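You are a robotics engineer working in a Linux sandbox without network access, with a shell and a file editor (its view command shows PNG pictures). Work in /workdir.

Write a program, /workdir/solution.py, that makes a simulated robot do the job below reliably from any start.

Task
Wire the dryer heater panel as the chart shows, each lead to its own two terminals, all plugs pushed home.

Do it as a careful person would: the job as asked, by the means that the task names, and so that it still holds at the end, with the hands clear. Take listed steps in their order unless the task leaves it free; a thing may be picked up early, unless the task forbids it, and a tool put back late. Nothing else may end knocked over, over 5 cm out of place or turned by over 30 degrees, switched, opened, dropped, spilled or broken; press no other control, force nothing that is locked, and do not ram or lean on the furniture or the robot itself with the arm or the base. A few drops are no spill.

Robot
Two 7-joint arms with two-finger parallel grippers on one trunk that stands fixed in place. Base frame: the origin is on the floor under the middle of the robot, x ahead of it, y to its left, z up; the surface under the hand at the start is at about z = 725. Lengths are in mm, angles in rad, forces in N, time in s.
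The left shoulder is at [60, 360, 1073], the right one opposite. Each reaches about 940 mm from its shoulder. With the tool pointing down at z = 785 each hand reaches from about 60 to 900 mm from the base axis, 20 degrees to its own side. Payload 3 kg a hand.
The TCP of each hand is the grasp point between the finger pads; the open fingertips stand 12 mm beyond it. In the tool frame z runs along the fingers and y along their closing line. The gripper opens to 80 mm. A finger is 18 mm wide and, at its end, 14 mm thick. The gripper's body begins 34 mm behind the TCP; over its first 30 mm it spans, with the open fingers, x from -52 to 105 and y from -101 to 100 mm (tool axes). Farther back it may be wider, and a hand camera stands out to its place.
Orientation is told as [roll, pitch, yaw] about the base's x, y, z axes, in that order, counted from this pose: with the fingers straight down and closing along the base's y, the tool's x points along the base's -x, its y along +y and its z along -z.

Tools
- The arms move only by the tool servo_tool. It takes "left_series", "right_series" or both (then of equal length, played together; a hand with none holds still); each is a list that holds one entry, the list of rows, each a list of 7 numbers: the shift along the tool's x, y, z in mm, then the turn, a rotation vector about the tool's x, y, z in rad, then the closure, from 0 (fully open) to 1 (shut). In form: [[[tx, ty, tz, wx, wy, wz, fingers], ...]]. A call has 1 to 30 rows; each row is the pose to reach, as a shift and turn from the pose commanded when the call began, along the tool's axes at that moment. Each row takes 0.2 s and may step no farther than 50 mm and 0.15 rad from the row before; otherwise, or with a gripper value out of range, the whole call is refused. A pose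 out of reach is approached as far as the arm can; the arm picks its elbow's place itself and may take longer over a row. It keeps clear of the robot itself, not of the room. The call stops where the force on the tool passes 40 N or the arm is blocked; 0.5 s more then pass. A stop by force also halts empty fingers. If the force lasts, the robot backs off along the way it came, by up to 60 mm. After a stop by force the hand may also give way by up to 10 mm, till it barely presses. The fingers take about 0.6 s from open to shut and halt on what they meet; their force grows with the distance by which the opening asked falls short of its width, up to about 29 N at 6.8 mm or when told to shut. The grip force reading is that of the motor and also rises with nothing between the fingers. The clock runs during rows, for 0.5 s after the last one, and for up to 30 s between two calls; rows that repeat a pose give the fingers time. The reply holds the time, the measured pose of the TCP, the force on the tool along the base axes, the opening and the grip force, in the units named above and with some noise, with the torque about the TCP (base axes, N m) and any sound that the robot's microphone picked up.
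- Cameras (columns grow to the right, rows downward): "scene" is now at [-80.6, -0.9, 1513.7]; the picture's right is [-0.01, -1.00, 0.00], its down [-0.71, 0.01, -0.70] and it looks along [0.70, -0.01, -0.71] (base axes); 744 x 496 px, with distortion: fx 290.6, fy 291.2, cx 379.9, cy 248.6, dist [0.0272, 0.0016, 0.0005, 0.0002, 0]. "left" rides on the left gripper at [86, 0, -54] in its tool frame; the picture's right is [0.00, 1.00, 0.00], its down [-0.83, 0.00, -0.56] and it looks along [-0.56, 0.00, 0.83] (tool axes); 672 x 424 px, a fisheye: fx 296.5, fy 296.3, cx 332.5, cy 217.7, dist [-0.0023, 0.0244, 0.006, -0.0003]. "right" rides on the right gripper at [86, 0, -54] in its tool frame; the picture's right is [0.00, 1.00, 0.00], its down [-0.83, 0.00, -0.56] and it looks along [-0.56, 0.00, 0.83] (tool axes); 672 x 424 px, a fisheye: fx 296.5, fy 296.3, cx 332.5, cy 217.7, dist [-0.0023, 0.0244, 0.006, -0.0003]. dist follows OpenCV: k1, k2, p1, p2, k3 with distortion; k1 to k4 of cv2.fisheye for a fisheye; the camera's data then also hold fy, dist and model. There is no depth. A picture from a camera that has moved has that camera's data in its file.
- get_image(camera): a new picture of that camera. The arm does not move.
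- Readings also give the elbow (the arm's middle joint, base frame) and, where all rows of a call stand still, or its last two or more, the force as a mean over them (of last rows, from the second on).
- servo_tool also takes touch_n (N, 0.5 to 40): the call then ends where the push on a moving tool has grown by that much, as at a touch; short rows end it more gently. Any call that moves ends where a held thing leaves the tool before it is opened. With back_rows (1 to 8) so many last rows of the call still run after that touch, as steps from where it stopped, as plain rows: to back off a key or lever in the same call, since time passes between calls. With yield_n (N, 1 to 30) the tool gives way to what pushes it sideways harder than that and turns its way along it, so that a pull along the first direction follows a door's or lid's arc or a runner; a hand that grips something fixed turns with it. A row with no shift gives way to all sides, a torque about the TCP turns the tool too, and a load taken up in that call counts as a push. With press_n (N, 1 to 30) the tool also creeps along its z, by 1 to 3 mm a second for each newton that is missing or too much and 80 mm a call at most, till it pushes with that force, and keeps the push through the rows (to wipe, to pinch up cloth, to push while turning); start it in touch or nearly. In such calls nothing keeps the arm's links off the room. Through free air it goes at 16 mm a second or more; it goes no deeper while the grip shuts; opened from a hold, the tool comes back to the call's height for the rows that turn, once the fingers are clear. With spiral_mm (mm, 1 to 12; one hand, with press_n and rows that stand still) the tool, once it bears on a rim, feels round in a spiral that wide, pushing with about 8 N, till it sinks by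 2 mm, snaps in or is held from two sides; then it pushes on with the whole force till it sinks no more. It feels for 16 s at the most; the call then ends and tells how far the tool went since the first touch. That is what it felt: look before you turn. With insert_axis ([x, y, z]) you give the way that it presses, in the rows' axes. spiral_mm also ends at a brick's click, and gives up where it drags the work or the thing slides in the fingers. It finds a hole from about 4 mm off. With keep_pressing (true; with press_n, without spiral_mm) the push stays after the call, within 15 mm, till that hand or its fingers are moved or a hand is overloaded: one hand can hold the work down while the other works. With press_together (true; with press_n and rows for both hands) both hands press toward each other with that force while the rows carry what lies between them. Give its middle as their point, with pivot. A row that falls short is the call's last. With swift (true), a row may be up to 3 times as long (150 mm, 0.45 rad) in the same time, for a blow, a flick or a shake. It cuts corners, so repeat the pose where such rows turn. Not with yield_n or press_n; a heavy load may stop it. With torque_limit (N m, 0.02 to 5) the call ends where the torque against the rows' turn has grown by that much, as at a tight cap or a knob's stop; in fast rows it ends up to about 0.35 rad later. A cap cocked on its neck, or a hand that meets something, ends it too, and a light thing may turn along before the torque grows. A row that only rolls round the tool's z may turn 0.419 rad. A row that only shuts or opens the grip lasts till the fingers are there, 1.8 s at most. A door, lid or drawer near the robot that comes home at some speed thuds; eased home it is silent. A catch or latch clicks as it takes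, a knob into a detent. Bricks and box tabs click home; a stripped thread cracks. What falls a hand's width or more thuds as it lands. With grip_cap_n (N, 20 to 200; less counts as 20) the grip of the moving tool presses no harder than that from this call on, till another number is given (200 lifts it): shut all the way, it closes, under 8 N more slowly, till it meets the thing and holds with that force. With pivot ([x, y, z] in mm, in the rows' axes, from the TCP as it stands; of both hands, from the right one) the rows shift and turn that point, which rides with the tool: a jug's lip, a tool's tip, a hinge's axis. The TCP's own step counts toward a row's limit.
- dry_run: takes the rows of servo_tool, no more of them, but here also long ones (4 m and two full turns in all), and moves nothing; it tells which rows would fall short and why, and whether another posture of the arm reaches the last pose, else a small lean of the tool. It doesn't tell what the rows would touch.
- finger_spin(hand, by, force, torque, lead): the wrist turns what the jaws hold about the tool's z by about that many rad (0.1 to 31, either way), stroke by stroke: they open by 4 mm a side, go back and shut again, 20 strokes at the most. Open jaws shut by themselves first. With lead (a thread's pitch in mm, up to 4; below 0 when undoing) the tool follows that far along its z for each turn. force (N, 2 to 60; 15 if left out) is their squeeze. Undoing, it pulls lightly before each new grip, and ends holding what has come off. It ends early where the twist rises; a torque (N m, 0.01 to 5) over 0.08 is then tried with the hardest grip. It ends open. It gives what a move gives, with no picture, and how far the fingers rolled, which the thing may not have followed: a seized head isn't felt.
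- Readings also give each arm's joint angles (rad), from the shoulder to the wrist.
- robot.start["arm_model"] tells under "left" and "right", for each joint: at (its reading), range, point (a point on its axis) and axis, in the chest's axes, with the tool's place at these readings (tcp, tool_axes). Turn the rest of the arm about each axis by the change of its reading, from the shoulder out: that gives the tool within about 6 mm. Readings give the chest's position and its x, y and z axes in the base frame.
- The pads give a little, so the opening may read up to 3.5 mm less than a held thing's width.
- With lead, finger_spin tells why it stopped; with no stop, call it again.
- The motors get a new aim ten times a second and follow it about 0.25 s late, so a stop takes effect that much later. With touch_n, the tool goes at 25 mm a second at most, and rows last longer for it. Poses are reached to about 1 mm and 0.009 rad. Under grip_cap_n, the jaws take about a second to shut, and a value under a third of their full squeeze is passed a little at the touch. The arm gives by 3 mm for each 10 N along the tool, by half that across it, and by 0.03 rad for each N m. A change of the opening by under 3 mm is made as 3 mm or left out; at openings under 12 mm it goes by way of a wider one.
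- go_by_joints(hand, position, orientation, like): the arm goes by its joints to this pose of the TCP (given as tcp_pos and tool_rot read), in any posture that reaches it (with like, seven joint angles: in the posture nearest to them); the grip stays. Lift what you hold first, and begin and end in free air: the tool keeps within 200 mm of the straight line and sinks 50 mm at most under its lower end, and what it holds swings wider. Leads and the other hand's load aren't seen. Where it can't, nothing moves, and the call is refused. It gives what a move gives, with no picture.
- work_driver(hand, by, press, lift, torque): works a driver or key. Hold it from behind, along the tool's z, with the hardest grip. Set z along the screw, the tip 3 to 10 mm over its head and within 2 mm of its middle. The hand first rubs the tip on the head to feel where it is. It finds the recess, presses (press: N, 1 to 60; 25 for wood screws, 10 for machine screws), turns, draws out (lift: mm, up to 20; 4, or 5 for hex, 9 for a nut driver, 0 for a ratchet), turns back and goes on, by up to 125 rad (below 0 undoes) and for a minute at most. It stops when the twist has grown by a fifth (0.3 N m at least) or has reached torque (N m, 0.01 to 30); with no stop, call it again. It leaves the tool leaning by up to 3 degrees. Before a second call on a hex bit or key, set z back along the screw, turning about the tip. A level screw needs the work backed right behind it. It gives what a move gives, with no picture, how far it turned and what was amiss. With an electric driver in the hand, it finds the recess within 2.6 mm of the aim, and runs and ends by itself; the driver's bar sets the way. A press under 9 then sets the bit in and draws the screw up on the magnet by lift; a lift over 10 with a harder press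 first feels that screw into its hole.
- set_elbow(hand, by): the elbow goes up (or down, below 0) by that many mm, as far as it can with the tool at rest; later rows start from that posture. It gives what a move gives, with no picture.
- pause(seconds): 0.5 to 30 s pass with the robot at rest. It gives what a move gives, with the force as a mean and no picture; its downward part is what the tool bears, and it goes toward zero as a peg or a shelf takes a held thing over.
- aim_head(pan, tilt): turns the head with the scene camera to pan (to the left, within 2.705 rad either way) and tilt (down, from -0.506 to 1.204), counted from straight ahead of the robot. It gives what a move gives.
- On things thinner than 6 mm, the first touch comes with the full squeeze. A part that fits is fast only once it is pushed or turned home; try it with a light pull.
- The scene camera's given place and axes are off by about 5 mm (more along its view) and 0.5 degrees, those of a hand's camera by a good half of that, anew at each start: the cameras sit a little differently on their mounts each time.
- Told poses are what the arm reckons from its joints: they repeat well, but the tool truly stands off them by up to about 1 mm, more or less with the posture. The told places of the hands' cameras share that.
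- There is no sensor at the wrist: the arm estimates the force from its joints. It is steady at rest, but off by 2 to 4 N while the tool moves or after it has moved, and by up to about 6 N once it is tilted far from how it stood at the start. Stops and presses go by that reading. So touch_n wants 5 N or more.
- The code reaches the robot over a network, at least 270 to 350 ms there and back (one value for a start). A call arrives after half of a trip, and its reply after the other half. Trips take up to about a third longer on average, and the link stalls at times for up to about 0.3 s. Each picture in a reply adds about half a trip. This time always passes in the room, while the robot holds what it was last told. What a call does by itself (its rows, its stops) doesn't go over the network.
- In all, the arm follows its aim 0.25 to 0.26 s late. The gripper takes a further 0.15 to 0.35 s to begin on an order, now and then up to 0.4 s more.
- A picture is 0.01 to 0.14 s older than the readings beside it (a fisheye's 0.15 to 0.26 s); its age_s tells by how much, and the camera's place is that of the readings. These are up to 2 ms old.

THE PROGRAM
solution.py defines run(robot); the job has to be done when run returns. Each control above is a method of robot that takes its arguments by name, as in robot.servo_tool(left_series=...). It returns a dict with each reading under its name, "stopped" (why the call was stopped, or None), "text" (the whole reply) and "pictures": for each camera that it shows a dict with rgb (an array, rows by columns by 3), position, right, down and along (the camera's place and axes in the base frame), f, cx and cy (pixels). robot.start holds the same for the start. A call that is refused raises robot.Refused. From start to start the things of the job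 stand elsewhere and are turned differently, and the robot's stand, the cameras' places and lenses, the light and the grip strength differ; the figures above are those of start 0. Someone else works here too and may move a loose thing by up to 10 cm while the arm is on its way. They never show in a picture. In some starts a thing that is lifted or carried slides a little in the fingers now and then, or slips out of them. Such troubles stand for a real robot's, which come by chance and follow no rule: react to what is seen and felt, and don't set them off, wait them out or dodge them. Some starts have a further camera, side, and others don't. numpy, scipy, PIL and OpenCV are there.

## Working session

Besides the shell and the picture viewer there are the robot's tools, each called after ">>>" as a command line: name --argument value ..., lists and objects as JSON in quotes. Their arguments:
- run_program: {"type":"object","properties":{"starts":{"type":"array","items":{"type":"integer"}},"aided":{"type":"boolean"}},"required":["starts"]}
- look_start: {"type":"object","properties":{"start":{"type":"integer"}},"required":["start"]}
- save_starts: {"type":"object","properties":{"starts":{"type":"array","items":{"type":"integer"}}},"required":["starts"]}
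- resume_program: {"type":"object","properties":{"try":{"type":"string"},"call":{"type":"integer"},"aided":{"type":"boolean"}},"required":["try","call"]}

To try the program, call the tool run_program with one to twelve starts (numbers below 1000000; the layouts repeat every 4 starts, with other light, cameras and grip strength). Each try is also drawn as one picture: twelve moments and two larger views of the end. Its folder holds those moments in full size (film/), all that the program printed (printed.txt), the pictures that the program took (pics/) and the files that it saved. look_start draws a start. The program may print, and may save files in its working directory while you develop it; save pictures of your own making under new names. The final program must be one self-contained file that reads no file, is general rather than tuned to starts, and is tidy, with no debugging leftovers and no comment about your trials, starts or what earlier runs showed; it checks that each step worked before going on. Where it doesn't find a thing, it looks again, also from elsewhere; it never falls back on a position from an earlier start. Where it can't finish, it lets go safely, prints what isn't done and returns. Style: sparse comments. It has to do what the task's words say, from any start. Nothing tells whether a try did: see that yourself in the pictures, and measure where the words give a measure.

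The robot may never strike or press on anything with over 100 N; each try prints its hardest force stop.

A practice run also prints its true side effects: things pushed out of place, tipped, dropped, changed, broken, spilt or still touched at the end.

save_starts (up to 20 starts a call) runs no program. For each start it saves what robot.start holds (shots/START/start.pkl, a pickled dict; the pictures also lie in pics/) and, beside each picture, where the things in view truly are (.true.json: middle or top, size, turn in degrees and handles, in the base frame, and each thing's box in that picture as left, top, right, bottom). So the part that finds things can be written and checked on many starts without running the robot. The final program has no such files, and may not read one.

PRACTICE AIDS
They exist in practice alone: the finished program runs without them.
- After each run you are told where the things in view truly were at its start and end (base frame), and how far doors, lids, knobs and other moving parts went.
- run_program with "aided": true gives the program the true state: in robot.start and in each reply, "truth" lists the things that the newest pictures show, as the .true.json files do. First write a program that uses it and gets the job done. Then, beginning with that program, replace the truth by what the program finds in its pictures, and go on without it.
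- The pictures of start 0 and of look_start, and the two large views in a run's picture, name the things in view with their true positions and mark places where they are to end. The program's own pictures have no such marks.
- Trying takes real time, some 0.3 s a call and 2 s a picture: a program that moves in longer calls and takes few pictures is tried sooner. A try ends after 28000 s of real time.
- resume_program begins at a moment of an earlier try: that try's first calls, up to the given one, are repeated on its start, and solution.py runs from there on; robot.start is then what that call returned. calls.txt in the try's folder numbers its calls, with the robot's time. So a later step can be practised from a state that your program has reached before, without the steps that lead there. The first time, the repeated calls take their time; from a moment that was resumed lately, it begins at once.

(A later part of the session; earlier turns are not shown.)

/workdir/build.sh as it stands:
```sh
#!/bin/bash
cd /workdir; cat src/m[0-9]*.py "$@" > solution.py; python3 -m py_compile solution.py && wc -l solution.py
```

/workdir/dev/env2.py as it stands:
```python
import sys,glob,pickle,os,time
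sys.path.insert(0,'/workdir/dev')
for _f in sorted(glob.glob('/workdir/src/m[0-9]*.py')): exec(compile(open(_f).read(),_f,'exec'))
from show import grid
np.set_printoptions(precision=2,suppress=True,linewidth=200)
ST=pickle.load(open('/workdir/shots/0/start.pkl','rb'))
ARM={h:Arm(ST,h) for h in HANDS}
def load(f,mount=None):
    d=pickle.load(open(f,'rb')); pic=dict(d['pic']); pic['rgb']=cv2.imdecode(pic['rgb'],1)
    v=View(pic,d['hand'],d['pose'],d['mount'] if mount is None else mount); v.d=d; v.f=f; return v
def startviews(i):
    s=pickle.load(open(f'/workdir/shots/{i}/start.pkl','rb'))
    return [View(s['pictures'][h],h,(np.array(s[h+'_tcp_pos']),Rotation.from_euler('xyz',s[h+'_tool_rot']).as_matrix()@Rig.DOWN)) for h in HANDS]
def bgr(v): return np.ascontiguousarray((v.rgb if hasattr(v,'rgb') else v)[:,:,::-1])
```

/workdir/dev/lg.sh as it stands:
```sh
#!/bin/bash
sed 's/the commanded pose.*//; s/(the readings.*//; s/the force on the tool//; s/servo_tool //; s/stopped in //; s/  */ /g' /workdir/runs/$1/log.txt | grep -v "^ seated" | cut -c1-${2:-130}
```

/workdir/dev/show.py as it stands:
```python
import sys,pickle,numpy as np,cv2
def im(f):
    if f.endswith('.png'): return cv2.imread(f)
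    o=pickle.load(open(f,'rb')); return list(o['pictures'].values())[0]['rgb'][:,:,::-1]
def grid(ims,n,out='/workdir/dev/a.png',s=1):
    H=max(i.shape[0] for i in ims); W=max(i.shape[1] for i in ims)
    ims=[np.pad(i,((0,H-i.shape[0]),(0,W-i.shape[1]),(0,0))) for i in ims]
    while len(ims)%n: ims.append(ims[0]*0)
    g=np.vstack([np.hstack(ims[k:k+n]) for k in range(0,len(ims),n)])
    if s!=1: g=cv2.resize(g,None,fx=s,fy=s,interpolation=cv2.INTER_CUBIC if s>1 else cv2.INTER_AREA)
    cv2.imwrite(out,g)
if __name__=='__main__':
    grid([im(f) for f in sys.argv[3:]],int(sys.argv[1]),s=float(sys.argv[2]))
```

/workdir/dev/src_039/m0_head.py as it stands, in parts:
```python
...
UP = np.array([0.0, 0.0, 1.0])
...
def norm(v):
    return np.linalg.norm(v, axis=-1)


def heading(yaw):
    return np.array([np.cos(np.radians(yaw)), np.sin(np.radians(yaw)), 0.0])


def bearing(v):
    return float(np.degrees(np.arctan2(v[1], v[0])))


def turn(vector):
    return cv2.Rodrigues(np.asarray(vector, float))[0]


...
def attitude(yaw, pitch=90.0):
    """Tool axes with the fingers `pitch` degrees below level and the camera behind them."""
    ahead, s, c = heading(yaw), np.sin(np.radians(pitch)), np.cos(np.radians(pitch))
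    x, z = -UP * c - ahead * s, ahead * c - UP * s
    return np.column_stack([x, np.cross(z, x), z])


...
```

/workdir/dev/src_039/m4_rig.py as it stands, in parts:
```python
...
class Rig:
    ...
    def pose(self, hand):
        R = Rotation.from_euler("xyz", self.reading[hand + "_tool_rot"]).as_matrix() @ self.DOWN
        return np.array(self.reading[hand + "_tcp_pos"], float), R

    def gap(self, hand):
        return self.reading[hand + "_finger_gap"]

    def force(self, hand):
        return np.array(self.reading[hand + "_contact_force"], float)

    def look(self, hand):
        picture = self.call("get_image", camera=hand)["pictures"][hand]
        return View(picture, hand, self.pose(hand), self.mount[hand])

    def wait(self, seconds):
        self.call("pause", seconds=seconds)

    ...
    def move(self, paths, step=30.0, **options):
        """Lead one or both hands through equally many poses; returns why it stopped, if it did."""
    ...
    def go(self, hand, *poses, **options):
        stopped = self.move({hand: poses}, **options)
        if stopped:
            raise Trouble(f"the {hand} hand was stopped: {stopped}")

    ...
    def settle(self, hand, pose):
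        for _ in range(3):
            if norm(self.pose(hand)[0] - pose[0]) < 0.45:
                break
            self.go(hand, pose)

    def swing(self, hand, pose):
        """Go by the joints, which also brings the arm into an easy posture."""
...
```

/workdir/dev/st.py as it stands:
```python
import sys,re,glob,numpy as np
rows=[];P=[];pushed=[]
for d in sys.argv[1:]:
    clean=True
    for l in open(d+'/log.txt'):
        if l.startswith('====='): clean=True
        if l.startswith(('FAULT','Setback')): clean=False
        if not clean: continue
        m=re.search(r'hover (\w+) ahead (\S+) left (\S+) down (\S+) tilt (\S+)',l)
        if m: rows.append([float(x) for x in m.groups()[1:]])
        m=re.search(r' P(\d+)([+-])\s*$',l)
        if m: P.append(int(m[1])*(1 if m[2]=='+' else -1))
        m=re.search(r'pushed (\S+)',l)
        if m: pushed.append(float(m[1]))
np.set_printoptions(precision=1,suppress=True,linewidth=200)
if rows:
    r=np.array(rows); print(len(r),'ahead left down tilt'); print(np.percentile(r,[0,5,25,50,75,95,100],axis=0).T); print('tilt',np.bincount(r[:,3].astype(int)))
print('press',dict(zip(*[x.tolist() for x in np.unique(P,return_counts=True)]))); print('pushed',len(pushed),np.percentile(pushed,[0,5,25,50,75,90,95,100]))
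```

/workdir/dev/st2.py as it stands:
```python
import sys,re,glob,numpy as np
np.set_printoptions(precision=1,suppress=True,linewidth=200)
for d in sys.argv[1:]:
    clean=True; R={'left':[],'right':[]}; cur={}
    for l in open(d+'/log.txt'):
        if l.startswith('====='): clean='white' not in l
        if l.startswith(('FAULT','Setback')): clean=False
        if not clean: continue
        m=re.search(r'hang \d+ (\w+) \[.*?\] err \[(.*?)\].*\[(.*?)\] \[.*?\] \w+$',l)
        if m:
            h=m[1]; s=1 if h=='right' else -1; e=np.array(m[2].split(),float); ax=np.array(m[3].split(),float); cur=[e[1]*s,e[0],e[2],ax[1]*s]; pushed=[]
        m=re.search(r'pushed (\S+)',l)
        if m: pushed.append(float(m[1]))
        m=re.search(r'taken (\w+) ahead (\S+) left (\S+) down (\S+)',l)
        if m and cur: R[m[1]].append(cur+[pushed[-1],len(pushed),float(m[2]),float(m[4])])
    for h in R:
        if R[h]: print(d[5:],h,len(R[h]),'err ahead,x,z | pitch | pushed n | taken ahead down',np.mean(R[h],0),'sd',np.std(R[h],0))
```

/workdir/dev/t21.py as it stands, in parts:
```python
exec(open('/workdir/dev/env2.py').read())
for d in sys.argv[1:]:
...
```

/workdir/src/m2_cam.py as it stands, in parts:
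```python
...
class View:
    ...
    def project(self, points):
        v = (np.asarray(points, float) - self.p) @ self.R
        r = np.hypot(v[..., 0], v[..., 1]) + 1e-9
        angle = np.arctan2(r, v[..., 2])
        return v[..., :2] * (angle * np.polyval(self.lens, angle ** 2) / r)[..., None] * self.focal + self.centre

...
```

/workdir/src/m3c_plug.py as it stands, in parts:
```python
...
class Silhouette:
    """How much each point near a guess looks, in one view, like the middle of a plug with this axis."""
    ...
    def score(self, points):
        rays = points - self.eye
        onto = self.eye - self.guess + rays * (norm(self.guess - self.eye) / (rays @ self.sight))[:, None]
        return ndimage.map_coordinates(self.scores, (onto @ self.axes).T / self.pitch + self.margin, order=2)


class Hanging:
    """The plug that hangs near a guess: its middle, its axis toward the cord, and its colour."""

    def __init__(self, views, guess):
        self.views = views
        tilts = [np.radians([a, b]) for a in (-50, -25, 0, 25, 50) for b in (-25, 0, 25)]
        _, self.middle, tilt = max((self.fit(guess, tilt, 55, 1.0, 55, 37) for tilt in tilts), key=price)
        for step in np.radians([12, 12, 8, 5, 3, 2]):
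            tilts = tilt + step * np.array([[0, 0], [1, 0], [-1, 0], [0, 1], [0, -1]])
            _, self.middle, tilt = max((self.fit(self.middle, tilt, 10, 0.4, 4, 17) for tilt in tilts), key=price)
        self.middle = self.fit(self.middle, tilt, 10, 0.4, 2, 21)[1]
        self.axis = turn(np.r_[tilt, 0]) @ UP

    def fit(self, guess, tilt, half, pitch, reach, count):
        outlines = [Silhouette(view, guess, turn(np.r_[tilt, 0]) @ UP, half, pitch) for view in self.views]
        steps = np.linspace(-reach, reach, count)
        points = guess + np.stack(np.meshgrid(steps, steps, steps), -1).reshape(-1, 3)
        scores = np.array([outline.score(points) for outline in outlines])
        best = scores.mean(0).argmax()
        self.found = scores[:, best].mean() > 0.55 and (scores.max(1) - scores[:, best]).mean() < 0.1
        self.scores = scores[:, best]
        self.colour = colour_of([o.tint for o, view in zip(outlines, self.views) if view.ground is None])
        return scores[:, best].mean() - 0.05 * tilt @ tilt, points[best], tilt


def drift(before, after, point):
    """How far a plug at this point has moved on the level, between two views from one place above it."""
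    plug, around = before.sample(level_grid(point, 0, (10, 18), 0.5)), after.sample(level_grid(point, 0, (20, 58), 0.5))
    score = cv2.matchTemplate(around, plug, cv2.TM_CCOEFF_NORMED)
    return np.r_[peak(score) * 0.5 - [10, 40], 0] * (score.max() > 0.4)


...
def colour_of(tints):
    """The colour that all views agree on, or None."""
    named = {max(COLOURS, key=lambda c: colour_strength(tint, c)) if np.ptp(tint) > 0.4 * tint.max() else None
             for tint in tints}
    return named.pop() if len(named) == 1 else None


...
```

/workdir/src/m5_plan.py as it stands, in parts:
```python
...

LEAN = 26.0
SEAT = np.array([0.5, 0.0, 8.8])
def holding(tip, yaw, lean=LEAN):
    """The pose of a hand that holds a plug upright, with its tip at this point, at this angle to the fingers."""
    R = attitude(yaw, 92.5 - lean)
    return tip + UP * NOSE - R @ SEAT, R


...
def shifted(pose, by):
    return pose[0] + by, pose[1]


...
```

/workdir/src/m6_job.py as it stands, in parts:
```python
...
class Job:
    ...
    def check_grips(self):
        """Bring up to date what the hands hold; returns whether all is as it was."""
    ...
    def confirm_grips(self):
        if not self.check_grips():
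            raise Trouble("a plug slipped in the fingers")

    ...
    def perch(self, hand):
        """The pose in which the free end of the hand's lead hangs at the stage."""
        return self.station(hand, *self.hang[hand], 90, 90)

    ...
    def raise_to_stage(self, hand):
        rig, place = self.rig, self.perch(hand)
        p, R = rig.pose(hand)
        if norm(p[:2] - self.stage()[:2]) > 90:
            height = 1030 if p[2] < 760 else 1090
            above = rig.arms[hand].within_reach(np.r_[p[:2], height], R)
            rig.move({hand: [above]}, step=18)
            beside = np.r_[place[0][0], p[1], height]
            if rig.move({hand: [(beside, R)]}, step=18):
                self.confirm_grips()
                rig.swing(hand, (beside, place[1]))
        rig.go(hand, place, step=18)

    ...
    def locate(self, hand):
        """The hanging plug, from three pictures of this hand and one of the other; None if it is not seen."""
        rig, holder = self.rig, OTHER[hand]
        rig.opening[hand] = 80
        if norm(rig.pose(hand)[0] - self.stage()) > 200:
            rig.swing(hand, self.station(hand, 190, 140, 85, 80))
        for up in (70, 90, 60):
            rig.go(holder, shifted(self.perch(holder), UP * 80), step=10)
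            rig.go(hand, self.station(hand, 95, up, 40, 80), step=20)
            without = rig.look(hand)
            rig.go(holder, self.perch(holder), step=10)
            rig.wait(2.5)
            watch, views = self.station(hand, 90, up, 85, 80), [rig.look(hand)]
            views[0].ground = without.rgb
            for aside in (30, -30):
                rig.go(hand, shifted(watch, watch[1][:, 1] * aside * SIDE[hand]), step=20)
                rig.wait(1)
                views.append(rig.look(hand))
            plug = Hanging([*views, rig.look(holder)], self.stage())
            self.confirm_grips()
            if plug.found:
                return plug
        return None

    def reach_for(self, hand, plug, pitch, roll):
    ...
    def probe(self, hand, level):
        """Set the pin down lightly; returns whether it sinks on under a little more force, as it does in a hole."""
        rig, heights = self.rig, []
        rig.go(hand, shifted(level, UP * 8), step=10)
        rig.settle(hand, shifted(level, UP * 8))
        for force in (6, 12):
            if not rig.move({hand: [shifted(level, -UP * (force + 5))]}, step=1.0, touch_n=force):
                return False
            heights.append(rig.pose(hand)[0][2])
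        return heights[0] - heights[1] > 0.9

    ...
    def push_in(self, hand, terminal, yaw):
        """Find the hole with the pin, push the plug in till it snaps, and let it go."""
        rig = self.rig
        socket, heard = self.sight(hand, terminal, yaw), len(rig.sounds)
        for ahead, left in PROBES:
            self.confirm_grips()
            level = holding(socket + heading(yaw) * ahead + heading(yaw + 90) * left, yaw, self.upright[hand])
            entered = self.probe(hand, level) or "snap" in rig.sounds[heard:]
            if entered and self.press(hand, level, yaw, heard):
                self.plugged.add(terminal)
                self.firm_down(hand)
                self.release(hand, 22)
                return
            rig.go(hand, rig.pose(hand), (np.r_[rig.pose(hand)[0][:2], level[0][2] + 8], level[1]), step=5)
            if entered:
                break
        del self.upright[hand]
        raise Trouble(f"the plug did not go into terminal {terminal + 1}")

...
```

```bash
cd /workdir; cat > dev/sub.py <<'EOF'
def sub(f,*pairs):
    s=open(f).read()
    for old,new in pairs:
        assert s.count(old)==1,(f,old,s.count(old))
        s=s.replace(old,new)
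    open(f,'w').write(s)
EOF
python3 - <<'EOF'
exec(open('dev/sub.py').read())
sub('src/m5_plan.py',('LEAN = 26.0','LEAN = 23.5'),('92.5 - lean','90 - lean'))
s=open('src/m3c_plug.py').read()
a=s.index('class Hanging'); b=s.index('def drift')
s=s[:a]+'''class Hanging:
    """The plug that hangs near a guess: its middle, its axis toward the cord, and its colour.

    The first view is from the side and serves for the axis alone, as the plug may still sway in it.
    """

    def __init__(self, views, guess):
        self.views = views
        tilts = [np.radians([a, b]) for a in (-50, -25, 0, 25, 50) for b in (-25, 0, 25)]
        _, self.middle, tilt = max((self.fit(guess, tilt, 55, 1.0, 55, 37) for tilt in tilts), key=price)
        for step in np.radians([12, 12, 8, 5, 3, 2]):
            tilts = tilt + step * np.array([[0, 0], [1, 0], [-1, 0], [0, 1], [0, -1]])
            _, self.middle, tilt = max((self.fit(self.middle, tilt, 10, 0.4, 4, 17) for tilt in tilts), key=price)
        self.views = views[1:]
        self.middle = self.fit(self.middle, tilt, 10, 0.4, 3, 31)[1]
        self.axis = turn(np.r_[tilt, 0]) @ UP

    def fit(self, guess, tilt, half, pitch, reach, count):
        outlines = [Silhouette(view, guess, turn(np.r_[tilt, 0]) @ UP, half, pitch) for view in self.views]
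        steps = np.linspace(-reach, reach, count)
        points = guess + np.stack(np.meshgrid(steps, steps, steps), -1).reshape(-1, 3)
        scores = np.array([outline.score(points) for outline in outlines])
        best = scores.mean(0).argmax()
        self.found = scores[:, best].mean() > 0.55 and (scores.max(1) - scores[:, best]).mean() < 0.1
        self.scores = scores[:, best]
        self.colour = colour_of([outline.tint for outline in outlines])
        return scores[:, best].mean() - 0.05 * tilt @ tilt, points[best], tilt


'''+s[b:]
open('src/m3c_plug.py','w').write(s)
sub('src/m6_job.py',('''            beside = np.r_[place[0][0], p[1], height]
            if rig.move({hand: [(beside, R)]}, step=18):
                self.confirm_grips()
                rig.swing(hand, (beside, place[1]))
''','''            rig.go(hand, (np.r_[place[0][0], p[1], height], attitude(np.clip(bearing(-R[:, 0]), -45, 45))), step=18)
'''),
('''            rig.go(holder, self.perch(holder), step=10)
            rig.wait(2.5)
''','''            rig.go(holder, self.perch(holder), step=6)
            rig.wait(3)
'''),
('''        self.check_grips()
        held, pair''','''        self.confirm_grips()
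        held, pair'''),
('''                return False
            heights''','''                return None
            heights'''),
('''returns whether it sinks on under a little more force, as it does in a hole."""''','''returns whether it sinks on under a little more force, as it does in a hole.

        Returns None if the pin meets nothing.
        """'''),
('''            entered = self.probe(hand, level) or "snap" in rig.sounds[heard:]
''','''            sank = self.probe(hand, level)
            entered = sank or "snap" in rig.sounds[heard:]
'''),
('''            if entered:
                break
''','''            if entered or sank is None:
                break
'''))
EOF
./build.sh src/dbg.py dev/x4.py
```

```text
1530 solution.py
```

>>> run_program --starts '[50,51,52,53,54,55]' --aided true

```text
start 50: the program ran to its end; ended at 1677 s after 825 calls; force stops 0; side effects: none; picture: runs/045_start50/film.png
truly, at the start (base frame, mm): red lead middle [756.0, -323.0, 729.0]; red plug middle [631.0, -273.0, 730.0], turned 160.0 degrees; red plug middle [883.0, -367.0, 730.0], turned 164.0 degrees; orange lead middle [797.0, 425.0, 728.0]; orange plug middle [662.0, 429.0, 730.0], turned -175.0 degrees; orange plug middle [932.0, 421.0, 730.0], turned 171.0 degrees; yellow lead middle [703.0, 267.0, 728.0]; yellow plug middle [570.0, 246.0, 730.0], turned -165.0 degrees; yellow plug middle [836.0, 289.0, 730.0], turned -178.0 degrees; blue lead middle [772.0, 308.0, 728.0]; blue plug middle [638.0, 325.0, 730.0], turned -180.0 degrees; blue plug middle [906.0, 292.0, 730.0], turned 167.0 degrees; purple lead middle [679.0, -211.0, 728.0]; purple plug middle [548.0, -180.0, 730.0], turned 173.0 degrees; purple plug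 middle [811.0, -241.0, 730.0], turned 160.0 degrees; white lead middle [773.0, -304.0, 728.0]
truly, at the end (base frame, mm): red lead middle [702.0, 86.0, 792.0]; red plug middle [690.0, 160.0, 773.0], turned 42.0 degrees; red plug middle [690.0, 49.0, 772.0], turned 151.0 degrees; orange lead middle [751.0, -28.0, 826.0]; orange plug middle [690.0, 11.0, 772.0], turned 25.0 degrees; orange plug middle [790.0, -101.0, 772.0], turned -68.0 degrees; yellow lead middle [745.0, -108.0, 825.0]; yellow plug middle [690.0, -139.0, 772.0], turned 25.0 degrees; yellow plug middle [790.0, -139.0, 772.0], turned -85.0 degrees; blue lead middle [743.0, -48.0, 825.0]; blue plug middle [690.0, -101.0, 773.0], turned -67.0 degrees; blue plug middle [790.0, 11.0, 773.0], turned -97.0 degrees; purple lead middle [795.0, 96.0, 840.0]; purple plug middle [790.0, 49.0, 772.0], turned 74.0 degrees; purple plug middle [790.0, 161.0, 772.0], turned 74.0 degrees; white lead middle [752.0, 172.0, 827.0]
All leads are plugged in as the chart shows.

start 51: the program ran to its end; ended at 3856 s after 1899 calls; force stops 0; side effects: none; picture: runs/045_start51/film.png
truly, at the start (base frame, mm): red lead middle [679.0, -275.0, 728.0]; red plug middle [545.0, -266.0, 730.0], turned -177.0 degrees; red plug middle [814.0, -281.0, 730.0], turned 172.0 degrees; orange lead middle [766.0, 412.0, 728.0]; orange plug middle [635.0, 443.0, 730.0], turned 173.0 degrees; orange plug middle [898.0, 383.0, 730.0], turned 160.0 degrees; yellow lead middle [751.0, 272.0, 728.0]; yellow plug middle [620.0, 303.0, 730.0], turned 173.0 degrees; yellow plug middle [882.0, 241.0, 730.0], turned 159.0 degrees; blue lead middle [695.0, 376.0, 728.0]; blue plug middle [572.0, 431.0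, 730.0], turned 164.0 degrees; blue plug middle [819.0, 323.0, 730.0], turned 151.0 degrees; purple lead middle [735.0, -226.0, 728.0]; purple plug middle [601.0, -219.0, 730.0], turned -176.0 degrees; purple plug middle [870.0, -232.0, 730.0], turned 170.0 degrees; white lead middle [707.0, -358.0, 728.0]
truly, at the end (base frame, mm): red lead middle [811.0, -330.0, 732.0]; red plug middle [699.0, -319.0, 735.0], turned 94.0 degrees; red plug middle [894.0, -281.0, 731.0], turned 16.0 degrees; orange lead middle [748.0, -30.0, 828.0]; orange plug middle [690.0, 11.0, 772.0], turned -18.0 degrees; orange plug middle [790.0, -101.0, 772.0], turned -69.0 degrees; yellow lead middle [741.0, -111.0, 823.0]; yellow plug middle [690.0, -139.0, 772.0], turned 34.0 degrees; yellow plug middle [790.0, -140.0, 773.0], turned -89.0 degrees; blue lead middle [741.0, -35.0, 824.0]; blue plug middle [690.0, -101.0, 772.0], turned -43.0 degrees; blue plug middle [790.0, 11.0, 773.0], turned -99.0 degrees; purple lead middle [788.0, 100.0, 841.0]; purple plug middle [790.0, 49.0, 772.0], turned 82.0 degrees; purple plug middle [790.0, 161.0, 772.0], turned 60.0 degrees; white lead middle [748.0, 176.0, 832.0]
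t to be taken
Setback 1513 red take no red plug hung fit to be taken
Setback 1575 red take no red plug hung fit to be taken
Setback 1621 red take no red plug hung fit to be taken
Setback 1667 red take no red plug hung fit to be taken
Setback 1713 red take no red plug hung fit to be taken
Setback 1759 red take no red plug hung fit to be taken
Setback 1805 red take no red plug hung fit to be taken
Setback 1851 red take no red plug hung fit to be taken
Setback 1897 red take no red plug hung fit to be taken
EXC _attempt:1517 < connect:1386 < work:1411 < run:1418 < run:1527 RuntimeError('too many')

start 52: the program ran to its end; ended at 1680 s after 833 calls; force stops 0; side effects: none; picture: runs/045_start52/film.png
truly, at the start (base frame, mm): red lead middle [766.0, -244.0, 728.0]; red plug middle [640.0, -283.0, 730.0], turned -173.0 degrees; red plug middle [882.0, -177.0, 730.0], turned -150.0 degrees; orange lead middle [742.0, 393.0, 728.0]; orange plug middle [609.0, 413.0, 730.0], turned 178.0 degrees; orange plug middle [875.0, 374.0, 730.0], turned 164.0 degrees; yellow lead middle [787.0, 302.0, 728.0]; yellow plug middle [652.0, 296.0, 730.0], turned -171.0 degrees; yellow plug middle [921.0, 309.0, 730.0], turned 176.0 degrees; blue lead middle [694.0, 272.0, 728.0]; blue plug middle [559.0, 267.0, 730.0], turned -170.0 degrees; blue plug middle [828.0, 278.0, 730.0], turned 177.0 degrees; purple lead middle [790.0, -241.0, 729.0]; purple plug middle [658.0, -212.0, 730.0], turned 160.0 degrees; purple plug middle [923.0, -261.0, 730.0], turned -174.0 degrees; white lead middle [792.0, -363.0, 728.0]
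truly, at the end (base frame, mm): red lead middle [705.0, 88.0, 791.0]; red plug middle [690.0, 161.0, 772.0], turned 46.0 degrees; red plug middle [691.0, 49.0, 772.0], turned 154.0 degrees; orange lead middle [748.0, -31.0, 826.0]; orange plug middle [689.0, 10.0, 773.0], turned 14.0 degrees; orange plug middle [790.0, -101.0, 772.0], turned -65.0 degrees; yellow lead middle [747.0, -111.0, 828.0]; yellow plug middle [690.0, -139.0, 772.0], turned 33.0 degrees; yellow plug middle [790.0, -139.0, 772.0], turned -92.0 degrees; blue lead middle [742.0, -45.0, 825.0]; blue plug middle [690.0, -101.0, 772.0], turned -52.0 degrees; blue plug middle [790.0, 11.0, 772.0], turned -95.0 degrees; purple lead middle [792.0, 98.0, 842.0]; purple plug middle [790.0, 49.0, 772.0], turned 77.0 degrees; purple plug middle [790.0, 160.0, 773.0], turned 63.0 degrees; white lead middle [745.0, 175.0, 832.0]
All leads are plugged in as the chart shows.

start 53: the program ran to its end; ended at 1674 s after 810 calls; force stops 0; side effects: none; picture: runs/045_start53/film.png
truly, at the start (base frame, mm): red lead middle [771.0, -229.0, 729.0]; red plug middle [646.0, -280.0, 730.0], turned -166.0 degrees; red plug middle [895.0, -177.0, 730.0], turned -156.0 degrees; orange lead middle [770.0, 430.0, 728.0]; orange plug middle [636.0, 444.0, 730.0], turned -180.0 degrees; orange plug middle [904.0, 416.0, 730.0], turned 167.0 degrees; yellow lead middle [689.0, 289.0, 728.0]; yellow plug middle [554.0, 296.0, 730.0], turned -177.0 degrees; yellow plug middle [823.0, 283.0, 730.0], turned 170.0 degrees; blue lead middle [754.0, 328.0, 728.0]; blue plug middle [619.0, 333.0, 730.0], turned -175.0 degrees; blue plug middle [888.0, 324.0, 730.0], turned 172.0 degrees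; purple lead middle [765.0, -235.0, 728.0]; purple plug middle [632.0, -218.0, 730.0], turned -171.0 degrees; purple plug middle [898.0, -251.0, 730.0], turned 172.0 degrees; white lead middle [678.0, -359.0, 728.0]
truly, at the end (base frame, mm): red lead middle [706.0, 88.0, 791.0]; red plug middle [690.0, 161.0, 772.0], turned 40.0 degrees; red plug middle [691.0, 49.0, 773.0], turned 164.0 degrees; orange lead middle [747.0, -30.0, 827.0]; orange plug middle [689.0, 10.0, 773.0], turned 30.0 degrees; orange plug middle [790.0, -101.0, 772.0], turned -68.0 degrees; yellow lead middle [744.0, -110.0, 822.0]; yellow plug middle [690.0, -139.0, 772.0], turned 15.0 degrees; yellow plug middle [790.0, -139.0, 773.0], turned -89.0 degrees; blue lead middle [741.0, -43.0, 828.0]; blue plug middle [690.0, -101.0, 772.0], turned -42.0 degrees; blue plug middle [790.0, 11.0, 773.0], turned -102.0 degrees; purple lead middle [796.0, 98.0, 841.0]; purple plug middle [790.0, 49.0, 773.0], turned 75.0 degrees; purple plug middle [790.0, 161.0, 772.0], turned 77.0 degrees; white lead middle [745.0, 176.0, 831.0]
All leads are plugged in as the chart shows.

start 54: the program ran to its end; ended at 1648 s after 808 calls; force stops 0; side effects: none; picture: runs/045_start54/film.png
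truly, at the start (base frame, mm): red lead middle [756.0, -323.0, 729.0]; red plug middle [631.0, -273.0, 730.0], turned 160.0 degrees; red plug middle [883.0, -367.0, 730.0], turned 164.0 degrees; orange lead middle [797.0, 425.0, 728.0]; orange plug middle [662.0, 429.0, 730.0], turned -175.0 degrees; orange plug middle [932.0, 421.0, 730.0], turned 171.0 degrees; yellow lead middle [703.0, 267.0, 728.0]; yellow plug middle [570.0, 246.0, 730.0], turned -165.0 degrees; yellow plug middle [836.0, 288.0, 730.0], turned -178.0 degrees; blue lead middle [772.0, 308.0, 728.0]; blue plug middle [638.0, 325.0, 730.0], turned -180.0 degrees; blue plug middle [906.0, 292.0, 730.0], turned 167.0 degrees; purple lead middle [679.0, -211.0, 728.0]; purple plug middle [548.0, -180.0, 730.0], turned 173.0 degrees; purple plug middle [811.0, -241.0, 730.0], turned 160.0 degrees; white lead middle [773.0, -304.0, 728.0]
truly, at the end (base frame, mm): red lead middle [701.0, 87.0, 791.0]; red plug middle [690.0, 161.0, 772.0], turned 37.0 degrees; red plug middle [689.0, 49.0, 773.0], turned 150.0 degrees; orange lead middle [747.0, -29.0, 828.0]; orange plug middle [690.0, 11.0, 772.0], turned 18.0 degrees; orange plug middle [790.0, -101.0, 773.0], turned -63.0 degrees; yellow lead middle [746.0, -106.0, 821.0]; yellow plug middle [690.0, -139.0, 772.0], turned 21.0 degrees; yellow plug middle [790.0, -139.0, 772.0], turned -83.0 degrees; blue lead middle [741.0, -42.0, 829.0]; blue plug middle [690.0, -101.0, 772.0], turned -39.0 degrees; blue plug middle [790.0, 11.0, 773.0], turned -102.0 degrees; purple lead middle [788.0, 99.0, 841.0]; purple plug middle [790.0, 48.0, 773.0], turned 80.0 degrees; purple plug middle [790.0, 161.0, 772.0], turned 62.0 degrees; white lead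 middle [746.0, 176.0, 832.0]
All leads are plugged in as the chart shows.

start 55: the program ran to its end; ended at 1701 s after 856 calls; force stops 3, the hardest at 40 N; side effects: none; picture: runs/045_start55/film.png
truly, at the start (base frame, mm): red lead middle [679.0, -275.0, 728.0]; red plug middle [545.0, -266.0, 730.0], turned -177.0 degrees; red plug middle [814.0, -281.0, 730.0], turned 172.0 degrees; orange lead middle [766.0, 412.0, 728.0]; orange plug middle [635.0, 443.0, 730.0], turned 173.0 degrees; orange plug middle [898.0, 383.0, 730.0], turned 160.0 degrees; yellow lead middle [751.0, 272.0, 728.0]; yellow plug middle [620.0, 303.0, 730.0], turned 173.0 degrees; yellow plug middle [882.0, 241.0, 730.0], turned 159.0 degrees; blue lead middle [695.0, 376.0, 728.0]; blue plug middle [572.0, 431.0, 730.0], turned 164.0 degrees; blue plug middle [819.0, 323.0, 730.0], turned 151.0 degrees; purple lead middle [735.0, -226.0, 728.0]; purple plug middle [601.0, -219.0, 730.0], turned -176.0 degrees; purple plug middle [870.0, -232.0, 730.0], turned 170.0 degrees; white lead middle [707.0, -358.0, 728.0]
truly, at the end (base frame, mm): red lead middle [705.0, 88.0, 791.0]; red plug middle [690.0, 161.0, 773.0], turned 57.0 degrees; red plug middle [690.0, 49.0, 772.0], turned 151.0 degrees; orange lead middle [758.0, -28.0, 824.0]; orange plug middle [691.0, 11.0, 773.0], turned 18.0 degrees; orange plug middle [790.0, -101.0, 772.0], turned -78.0 degrees; yellow lead middle [746.0, -109.0, 825.0]; yellow plug middle [691.0, -139.0, 772.0], turned 35.0 degrees; yellow plug middle [790.0, -139.0, 772.0], turned -92.0 degrees; blue lead middle [744.0, -43.0, 825.0]; blue plug middle [690.0, -101.0, 772.0], turned -54.0 degrees; blue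 plug middle [790.0, 11.0, 772.0], turned -103.0 degrees; purple lead middle [793.0, 97.0, 841.0]; purple plug middle [790.0, 48.0, 773.0], turned 78.0 degrees; purple plug middle [790.0, 160.0, 772.0], turned 76.0 degrees; white lead middle [744.0, 174.0, 830.0]
All leads are plugged in as the chart shows.
```

```bash
cd /workdir; dev/lg.sh 045_start51 170 | sed -n '/===== red/,$p' | head -36;  python3 dev/st.py runs/045_*; python3 dev/st2.py runs/045_* | sed 's/err ahead.*down//'; dev/lg.sh 045_start55 150 | grep -A1 "40 N"
```

```text
===== red 422 848.0
 lifted 436 right [ 548.4 -267.1 739.6] 10.8 (58, 234.0)
 hang 453 left [ 1.3 6.4 -3.5] err [0.4 0. 1.5] tilt (1, 85.0) [-2. 3.] [96. 93. 84.] red
 pushed 1.4
 taken left ahead 2.8 left 0.4 down 4.4 tilt 13 gap 10.8 lean 24
 hang 482 right [-3.9 0.6 -2.2] err [ 0.2 -0.8 2.8] tilt (3, 92.0) [-2. 0.] [90. 87. 89.] red
 pushed 0.1
 taken right ahead 1.9 left 0.2 down 2.0 tilt 11 gap 11.2 lean 24
 hover right ahead 1.4 left 1.2 down 2.3 tilt 3 gap 11.2 lean 24
 probes 0.6/0.9 0.8/0.9 0.7/0.6 0.7/0.6 0.3/0.1 0.2/-0.5
 probing right ahead -0.8 left 0.0 down 1.8 tilt 20 gap 10.1 lean 24
 press failed 597 0.6/0.9 0.8/0.9 0.7/0.6 0.7/0.6 0.3/0.1 0.2/-0.5 -1.9/-2.4 -1.1/-1.3 -1.2/-1.4 -1.3/-1.6 -2.0/-2.5 -2.3/-3.3 P21-
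 pressed right ahead -4.7 left 0.9 down -4.5 tilt 63 gap 10.1 lean 24
Setback 599 red push_in<plug_first the plug did not go into terminal 2
 hang 619 right [-10. 4. 2.8] err [ 0.1 -0.3 2.8] tilt (9, 83.0) [2. 6.] [84. 89. 80.] red
 pushed 9.9
 pushed 19.9
Setback 634 red reach_for<take the hanging plug gave way to the gripper
 hang 655 right [-9.4 4. 1.7] err [-0.3 -0.3 2.7] tilt (9, 83.0) [2. 6.] [84. 89. 81.] red
 pushed 10.5
Setback 662 red reach_for<take the hanging plug gave way to the gripper
 hang 683 right [-10. 4.9 2.3] err [ 0.1 -0.4 2.3] tilt (9, 83.0) [2. 7.] [84. 89. 79.] red
 pushed 11.3
Setback 693 red reach_for<take the hanging plug gave way to the gripper
 [707 t=1391.6] ['heard: thud']
Setback 708 red take no red plug hung fit to be taken
 dragged [724.6 457.7 738. ] 36.0 [741.9 443.7 738. ]
 lifted 731 left [747.4 442.5 740. ] 10.8 (58, 234.0)
 hang 748 right [11.7 0.4 17.1] err [-0.2 0.1 2.1] tilt (51, -160.0) [-32. -34.] [92. 56. 95.] red
 pushed 2.1
 pushed 3.8
 taken right ahead -1.2 left 0.1 down 3.7 tilt 43 gap 11.2 lean 14
 hang 781 left [ 22.4 -26.2 5.6] err [ 0.5 -0.5 1.6] tilt (6, -111.0) [3. 7.] [97. 77. 85.] red
 pushed 4.5
 pushed 10.4
Setback 795 red reach_for<take the hanging plug gave way to the gripper
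62 ahead left down tilt
[[ -1.6  -0.1   0.9   1.6   2.3   3.6 110. ]
 [-64.5  -1.1  -0.4   0.    0.2   0.9   1.4]
 [-81.3  -1.5   1.6   2.4   3.6   4.3   5.2]
 [  0.    0.    1.    1.    2.    3.    5. ]]
tilt [10 28 18  5  0  1]
press {-21: 1, 0: 4, 2: 1, 3: 25, 4: 30, 5: 4, 6: 1, 11: 1, 12: 1, 13: 2, 15: 1}
pushed 77 [-1.4 -0.1  0.1  0.5  1.3  1.8  2.1  2.6]
045_start50 left 5  [ 0.8  0.1 -0.5 -3.8  0.9  1.2  0.1  1.2] sd [0.2 0.3 0.3 0.7 0.7 0.4 0.6 1. ]
045_start50 right 5  [-0.6  0.2 -0.8 -2.   1.   1.   2.2  0.2] sd [0.4 0.3 0.4 0.  0.6 0.  0.6 1.2]
045_start51 left 5  [-0.3  0.2  1.8 -3.4  0.5  1.   2.2  3.9] sd [0.4 0.2 0.4 1.4 0.5 0.  0.8 0.9]
045_start51 right 5  [-0.5  0.2  2.5 -1.  -0.5  1.   1.3  2.8] sd [0.3 0.2 0.6 1.3 0.6 0.  0.5 0.9]
045_start52 left 5  [-0.8  0.3  1.1 -2.   0.5  1.   2.5  2.2] sd [0.3 0.3 0.4 1.4 0.6 0.  0.5 0.8]
045_start52 right 5  [ 1.3  0.2  1.6 -1.2  0.8  1.2  0.4  2.7] sd [0.4 0.1 0.3 1.  1.  0.4 1.2 0.8]
045_start53 left 5  [ 0.8  0.1  0.9 -2.   0.5  1.   0.6  1.6] sd [0.1 0.2 0.5 1.1 0.5 0.  0.7 1.3]
045_start53 right 5  [-0.2  0.   1.2 -1.2  0.8  1.2  1.8  2.3] sd [0.2 0.2 0.5 1.  0.8 0.4 0.9 0.2]
045_start54 left 5  [-0.5 -0.6  2.  -2.2  1.1  1.2  1.5  3.1] sd [0.2 0.2 0.5 2.2 0.8 0.4 0.5 0.8]
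045_start54 right 5  [ 0.2 -0.5  1.6 -2.4  0.9  1.   1.8  3. ] sd [0.4 0.3 0.2 0.5 0.4 0.  0.1 0.7]
045_start55 left 5  [ 0.3  0.5  1.4 -3.8  0.3  1.   1.1  2.3] sd [0.3 0.2 0.2 0.7 0.5 0.  0.6 1.1]
045_start55 right 5  [-0.2  0.3  1.5 -1.2  0.6  1.   2.4  3.3] sd [0.4 0.3 0.3 1.  0.5 0.  0.8 0.5]
 [423 t=846.9] ['row 2 (right hand): passed its limit at 40 N 
 in 430 T1 right 10.0 shift [ 0.3 0.1 -0.2] end -8.9 2 1.3/-0.6 P12+
--
 [534 t=1071.6] ['row 2 (right hand): passed its limit at 40 N 
 in 541 T2 right 30.0 shift [ 0.2 0.6 -0.3] end -7.2 2 2.0/-2.1 P5+
--
 [570 t=1133.8] ['row 2 (left hand): passed its limit at 40 N 
 in 576 T3 left 0.0 shift [ 0.3 -0.3 0.3] end -9.9 2 -0.7/-3.6 P15+
```

```bash
cd /workdir; cat > dev/t22.py <<'EOF'
exec(open('/workdir/dev/env2.py').read())
ims=[]
for f in sys.argv[3:]:
    v=load(f); p,R=v.pose; c=v.project(p+R@SEAT-UP*21).astype(int); im=bgr(v)
    im=cv2.resize(im[c[1]-55:c[1]+55,c[0]-45:c[0]+45],None,fx=3,fy=3,interpolation=cv2.INTER_CUBIC); cv2.drawMarker(im,(135,165),(0,255,0),0,8)
    cv2.putText(im,f.split('start')[1][:-4].replace('_sight',''),(3,14),0,.45,(0,255,255),1); ims.append(im)
grid(ims,int(sys.argv[1]),s=float(sys.argv[2]))
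EOF
R=runs/045_start51; python3 dev/t22.py 6 1 $(ls $R/v0*_sight.pkl | awk 'NR%2==0' | head -8) $(ls $R/v05*probing.pkl | head -1) $(ls runs/045_start55/v0*_sight.pkl | awk 'NR%2==0' | head -9)
```

```text
(no output)
```

View /workdir/dev/a.png

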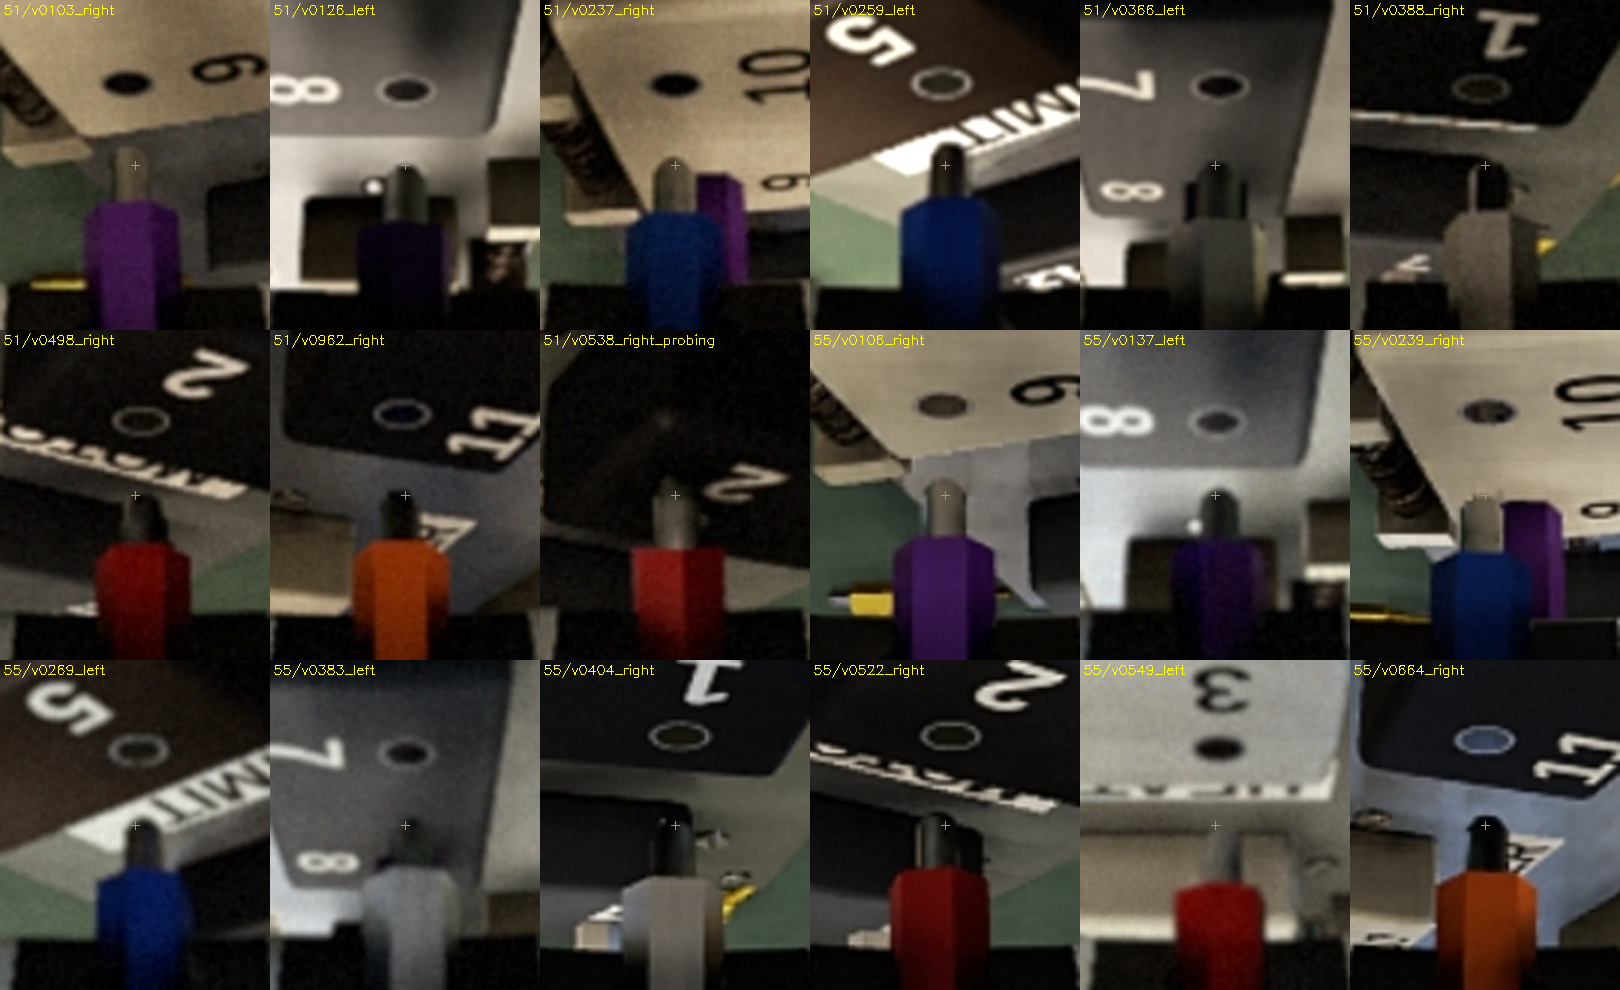

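```bash
cd /workdir; sed -n '495,506p' runs/045_start51/calls.txt; dev/lg.sh 045_start51 170 | grep -E " in [0-9]|purple.*white" | head -9; cat > dev/x9.py <<'EOF'
def run(robot):
    job=Job(robot); rig=job.rig; h='right'; rig.note='red'
    p,R=rig.pose(h); yaw=bearing(R[:,2]); level0=(p-UP*12,R); A=np.c_[heading(yaw),heading(yaw+90),UP]
    def show(tag):
        rig.look(h,tag); T=[t for t in rig.truth if t['name']=='red plug']; q=rig.pose(h)[0]
        t=min(T,key=lambda t:norm(t['centre']-q))
        print(tag,(q-level0[0])@A,rig.force(h)@A,rig.sounds,t['centre'],t.get('tilt'),rig.gap(h))
    print(yaw,p); show('start')
    for a,l in ((0,0),(-2,0),(2,0),(0,-1.5),(0,1.5)):
        level=shifted(level0,A@[a,l,0])
        rig.go(h,shifted(level,UP*8),step=10); rig.settle(h,shifted(level,UP*8))
        rig.move({h:[shifted(level,-UP*11)]},step=1.0,touch_n=6); show('t%d_%d'%(a,l))
        rig.go(h,rig.pose(h),(np.r_[rig.pose(h)[0][:2],level[0][2]+8],R),step=5)
EOF
./build.sh src/dbg.py dev/x9.py
```

```text
495 1009.0 s servo_tool
496 1009.3 s get_image
497 1011.0 s servo_tool
498 1011.3 s get_image
499 1011.9 s get_image
500 1013.1 s servo_tool
501 1014.1 s servo_tool
502 1015.1 s servo_tool
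503 1016.2 s servo_tool
504 1019.5 s servo_tool
505 1022.3 s servo_tool
506 1023.8 s servo_tool
 [740.1 30.2 762.2] {'red': (1, 2), 'orange': (3, 10), 'yellow': (5, 11), 'blue': (4, 9), 'purple': (7, 8), 'white': (0, 6)} 30
 in 118 T9 right 70.0 shift [-0.4 -0.3 -0.1] end -8.0 2 2.0/-2.1 P4+
 in 149 T8 left -90.0 shift [0.1 0.4 0.4] end -9.1 2 -0.2/-3.6 P13+
 in 251 T10 right 80.0 shift [-0.4 -0.1 -0.4] end -8.7 2 1.2/-3.2 P4+
 in 271 T5 left -40.0 shift [-0.9 -0.7 0.3] end -7.2 2 1.5/-1.6 P4+
 in 380 T7 left -90.0 shift [0.1 0.1 0.5] end -9.2 2 -1.1/-4.6 P3+
 in 403 T1 right 10.0 shift [ 0.5 -0.7 -0.1] end -8.7 2 -0.4/-3.8 P4+
 in 977 T11 right 110.0 shift [-0.5 0.8 -0.1] end -9.5 2 0.1/-3.5 P3+
 in 999 T4 left -20.0 shift [-0.7 -0.3 0.3] end -7.4 2 0.6/-6.7 P0+
1469 solution.py
```

>>> resume_program --try "runs/045_start51" --call 499 --aided true

```text
start 51: the program ran to its end; ended at 1047 s after 24 calls; force stops 0; side effects: heater red lead a is still touched; heater red lead b is still touched; heater red lead is still touched; picture: runs/046_start51/film.png
truly, at the start (base frame, mm): red lead middle [679.0, -275.0, 728.0]; red plug middle [545.0, -266.0, 730.0], turned -177.0 degrees; red plug middle [814.0, -281.0, 730.0], turned 172.0 degrees; orange lead middle [766.0, 412.0, 728.0]; orange plug middle [635.0, 443.0, 730.0], turned 173.0 degrees; orange plug middle [898.0, 383.0, 730.0], turned 160.0 degrees; yellow lead middle [751.0, 272.0, 728.0]; yellow plug middle [620.0, 303.0, 730.0], turned 173.0 degrees; yellow plug middle [882.0, 241.0, 730.0], turned 159.0 degrees; blue lead middle [695.0, 376.0, 728.0]; blue plug middle [572.0, 431.0, 730.0], turned 164.0 degrees; blue plug middle [819.0, 323.0, 730.0], turned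 151.0 degrees; purple lead middle [735.0, -226.0, 728.0]; purple plug middle [601.0, -219.0, 730.0], turned -176.0 degrees; purple plug middle [870.0, -232.0, 730.0], turned 170.0 degrees; white lead middle [707.0, -358.0, 728.0]
truly, at the end (base frame, mm): red lead middle [714.0, 204.0, 880.0]; red plug middle [690.0, 163.0, 789.0], turned 38.0 degrees; red plug middle [724.0, 285.0, 868.0], turned 64.0 degrees; orange lead middle [766.0, 412.0, 728.0]; orange plug middle [635.0, 443.0, 730.0], turned 173.0 degrees; orange plug middle [898.0, 383.0, 730.0], turned 160.0 degrees; yellow lead middle [751.0, 272.0, 728.0]; yellow plug middle [620.0, 303.0, 730.0], turned 173.0 degrees; yellow plug middle [882.0, 241.0, 730.0], turned 159.0 degrees; blue lead middle [741.0, -35.0, 824.0]; blue plug middle [690.0, -101.0, 772.0], turned -43.0 degrees; blue plug middle [790.0, 11.0, 773.0], turned -99.0 degrees; purple lead middle [788.0, 100.0, 841.0]; purple plug middle [790.0, 49.0, 772.0], turned 82.0 degrees; purple plug middle [790.0, 161.0, 772.0], turned 60.0 degrees; white lead middle [748.0, 176.0, 832.0]
29.19380709197421 [686.8 159.  803.6]
start [ 0.  0. 12.] [-0.3 -0.4  1.6] [] [690.0, 162.0, 793.0] 3 11.2
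t0_0 [0.1 0.4 0.5] [-0.7  0.8  0.7] [] [691.0, 162.0, 781.0] 3 11.2
t-2_0 [-1.9 -0.3 -0.5] [0.1 1.  2.7] [] [689.0, 160.0, 780.0] 3 11.2
t2_0 [ 2.6 -0.3  1. ] [-1.   1.3 -0.3] [] [693.0, 163.0, 782.0] 3 11.0
t0_-1 [ 0.5 -1.9  0.7] [-0.8  1.4  0.8] [] [692.0, 160.0, 782.0] 3 11.0
t0_1 [-0.3  1.7  0.4] [-0.7  0.3  2. ] [] [690.0, 163.0, 781.0] 3 11.0
```

```bash
cd /workdir; R=runs/046_start51; python3 dev/t22.py 6 1 $(ls $R/v0*.pkl); grep -h "hover\| in [0-9]" runs/045_start5[0245]/log.txt | grep -B1 " T2 " | cut -c1-120
```

```text
   hover right ahead 1.0 left 0.1 down -0.4 tilt 2 gap 11.2 lean 24
   in 524 T2 right 30.0 shift [ 0.6  0.1 -0.1] end -10.1 3 -0.7/-1.0 -1.9/-5.1 P4+
--
   hover right ahead 0.3 left -1.1 down 3.9 tilt 3 gap 10.9 lean 24
   in 517 T2 right 30.0 shift [ 0.3 -0.4  0.1] end -8.1 2 2.0/-3.0 P4+
--
   hover right ahead 1.0 left 0.1 down 3.1 tilt 0 gap 11.1 lean 24
   in 515 T2 right 30.0 shift [-0.4 -1.1 -0.1] end -8.7 2 -1.1/-4.1 P4+
--
   hover right ahead 1.2 left -0.7 down 3.8 tilt 2 gap 10.6 lean 24
   in 541 T2 right 30.0 shift [ 0.2  0.6 -0.3] end -7.2 2 2.0/-2.1 P5+
```

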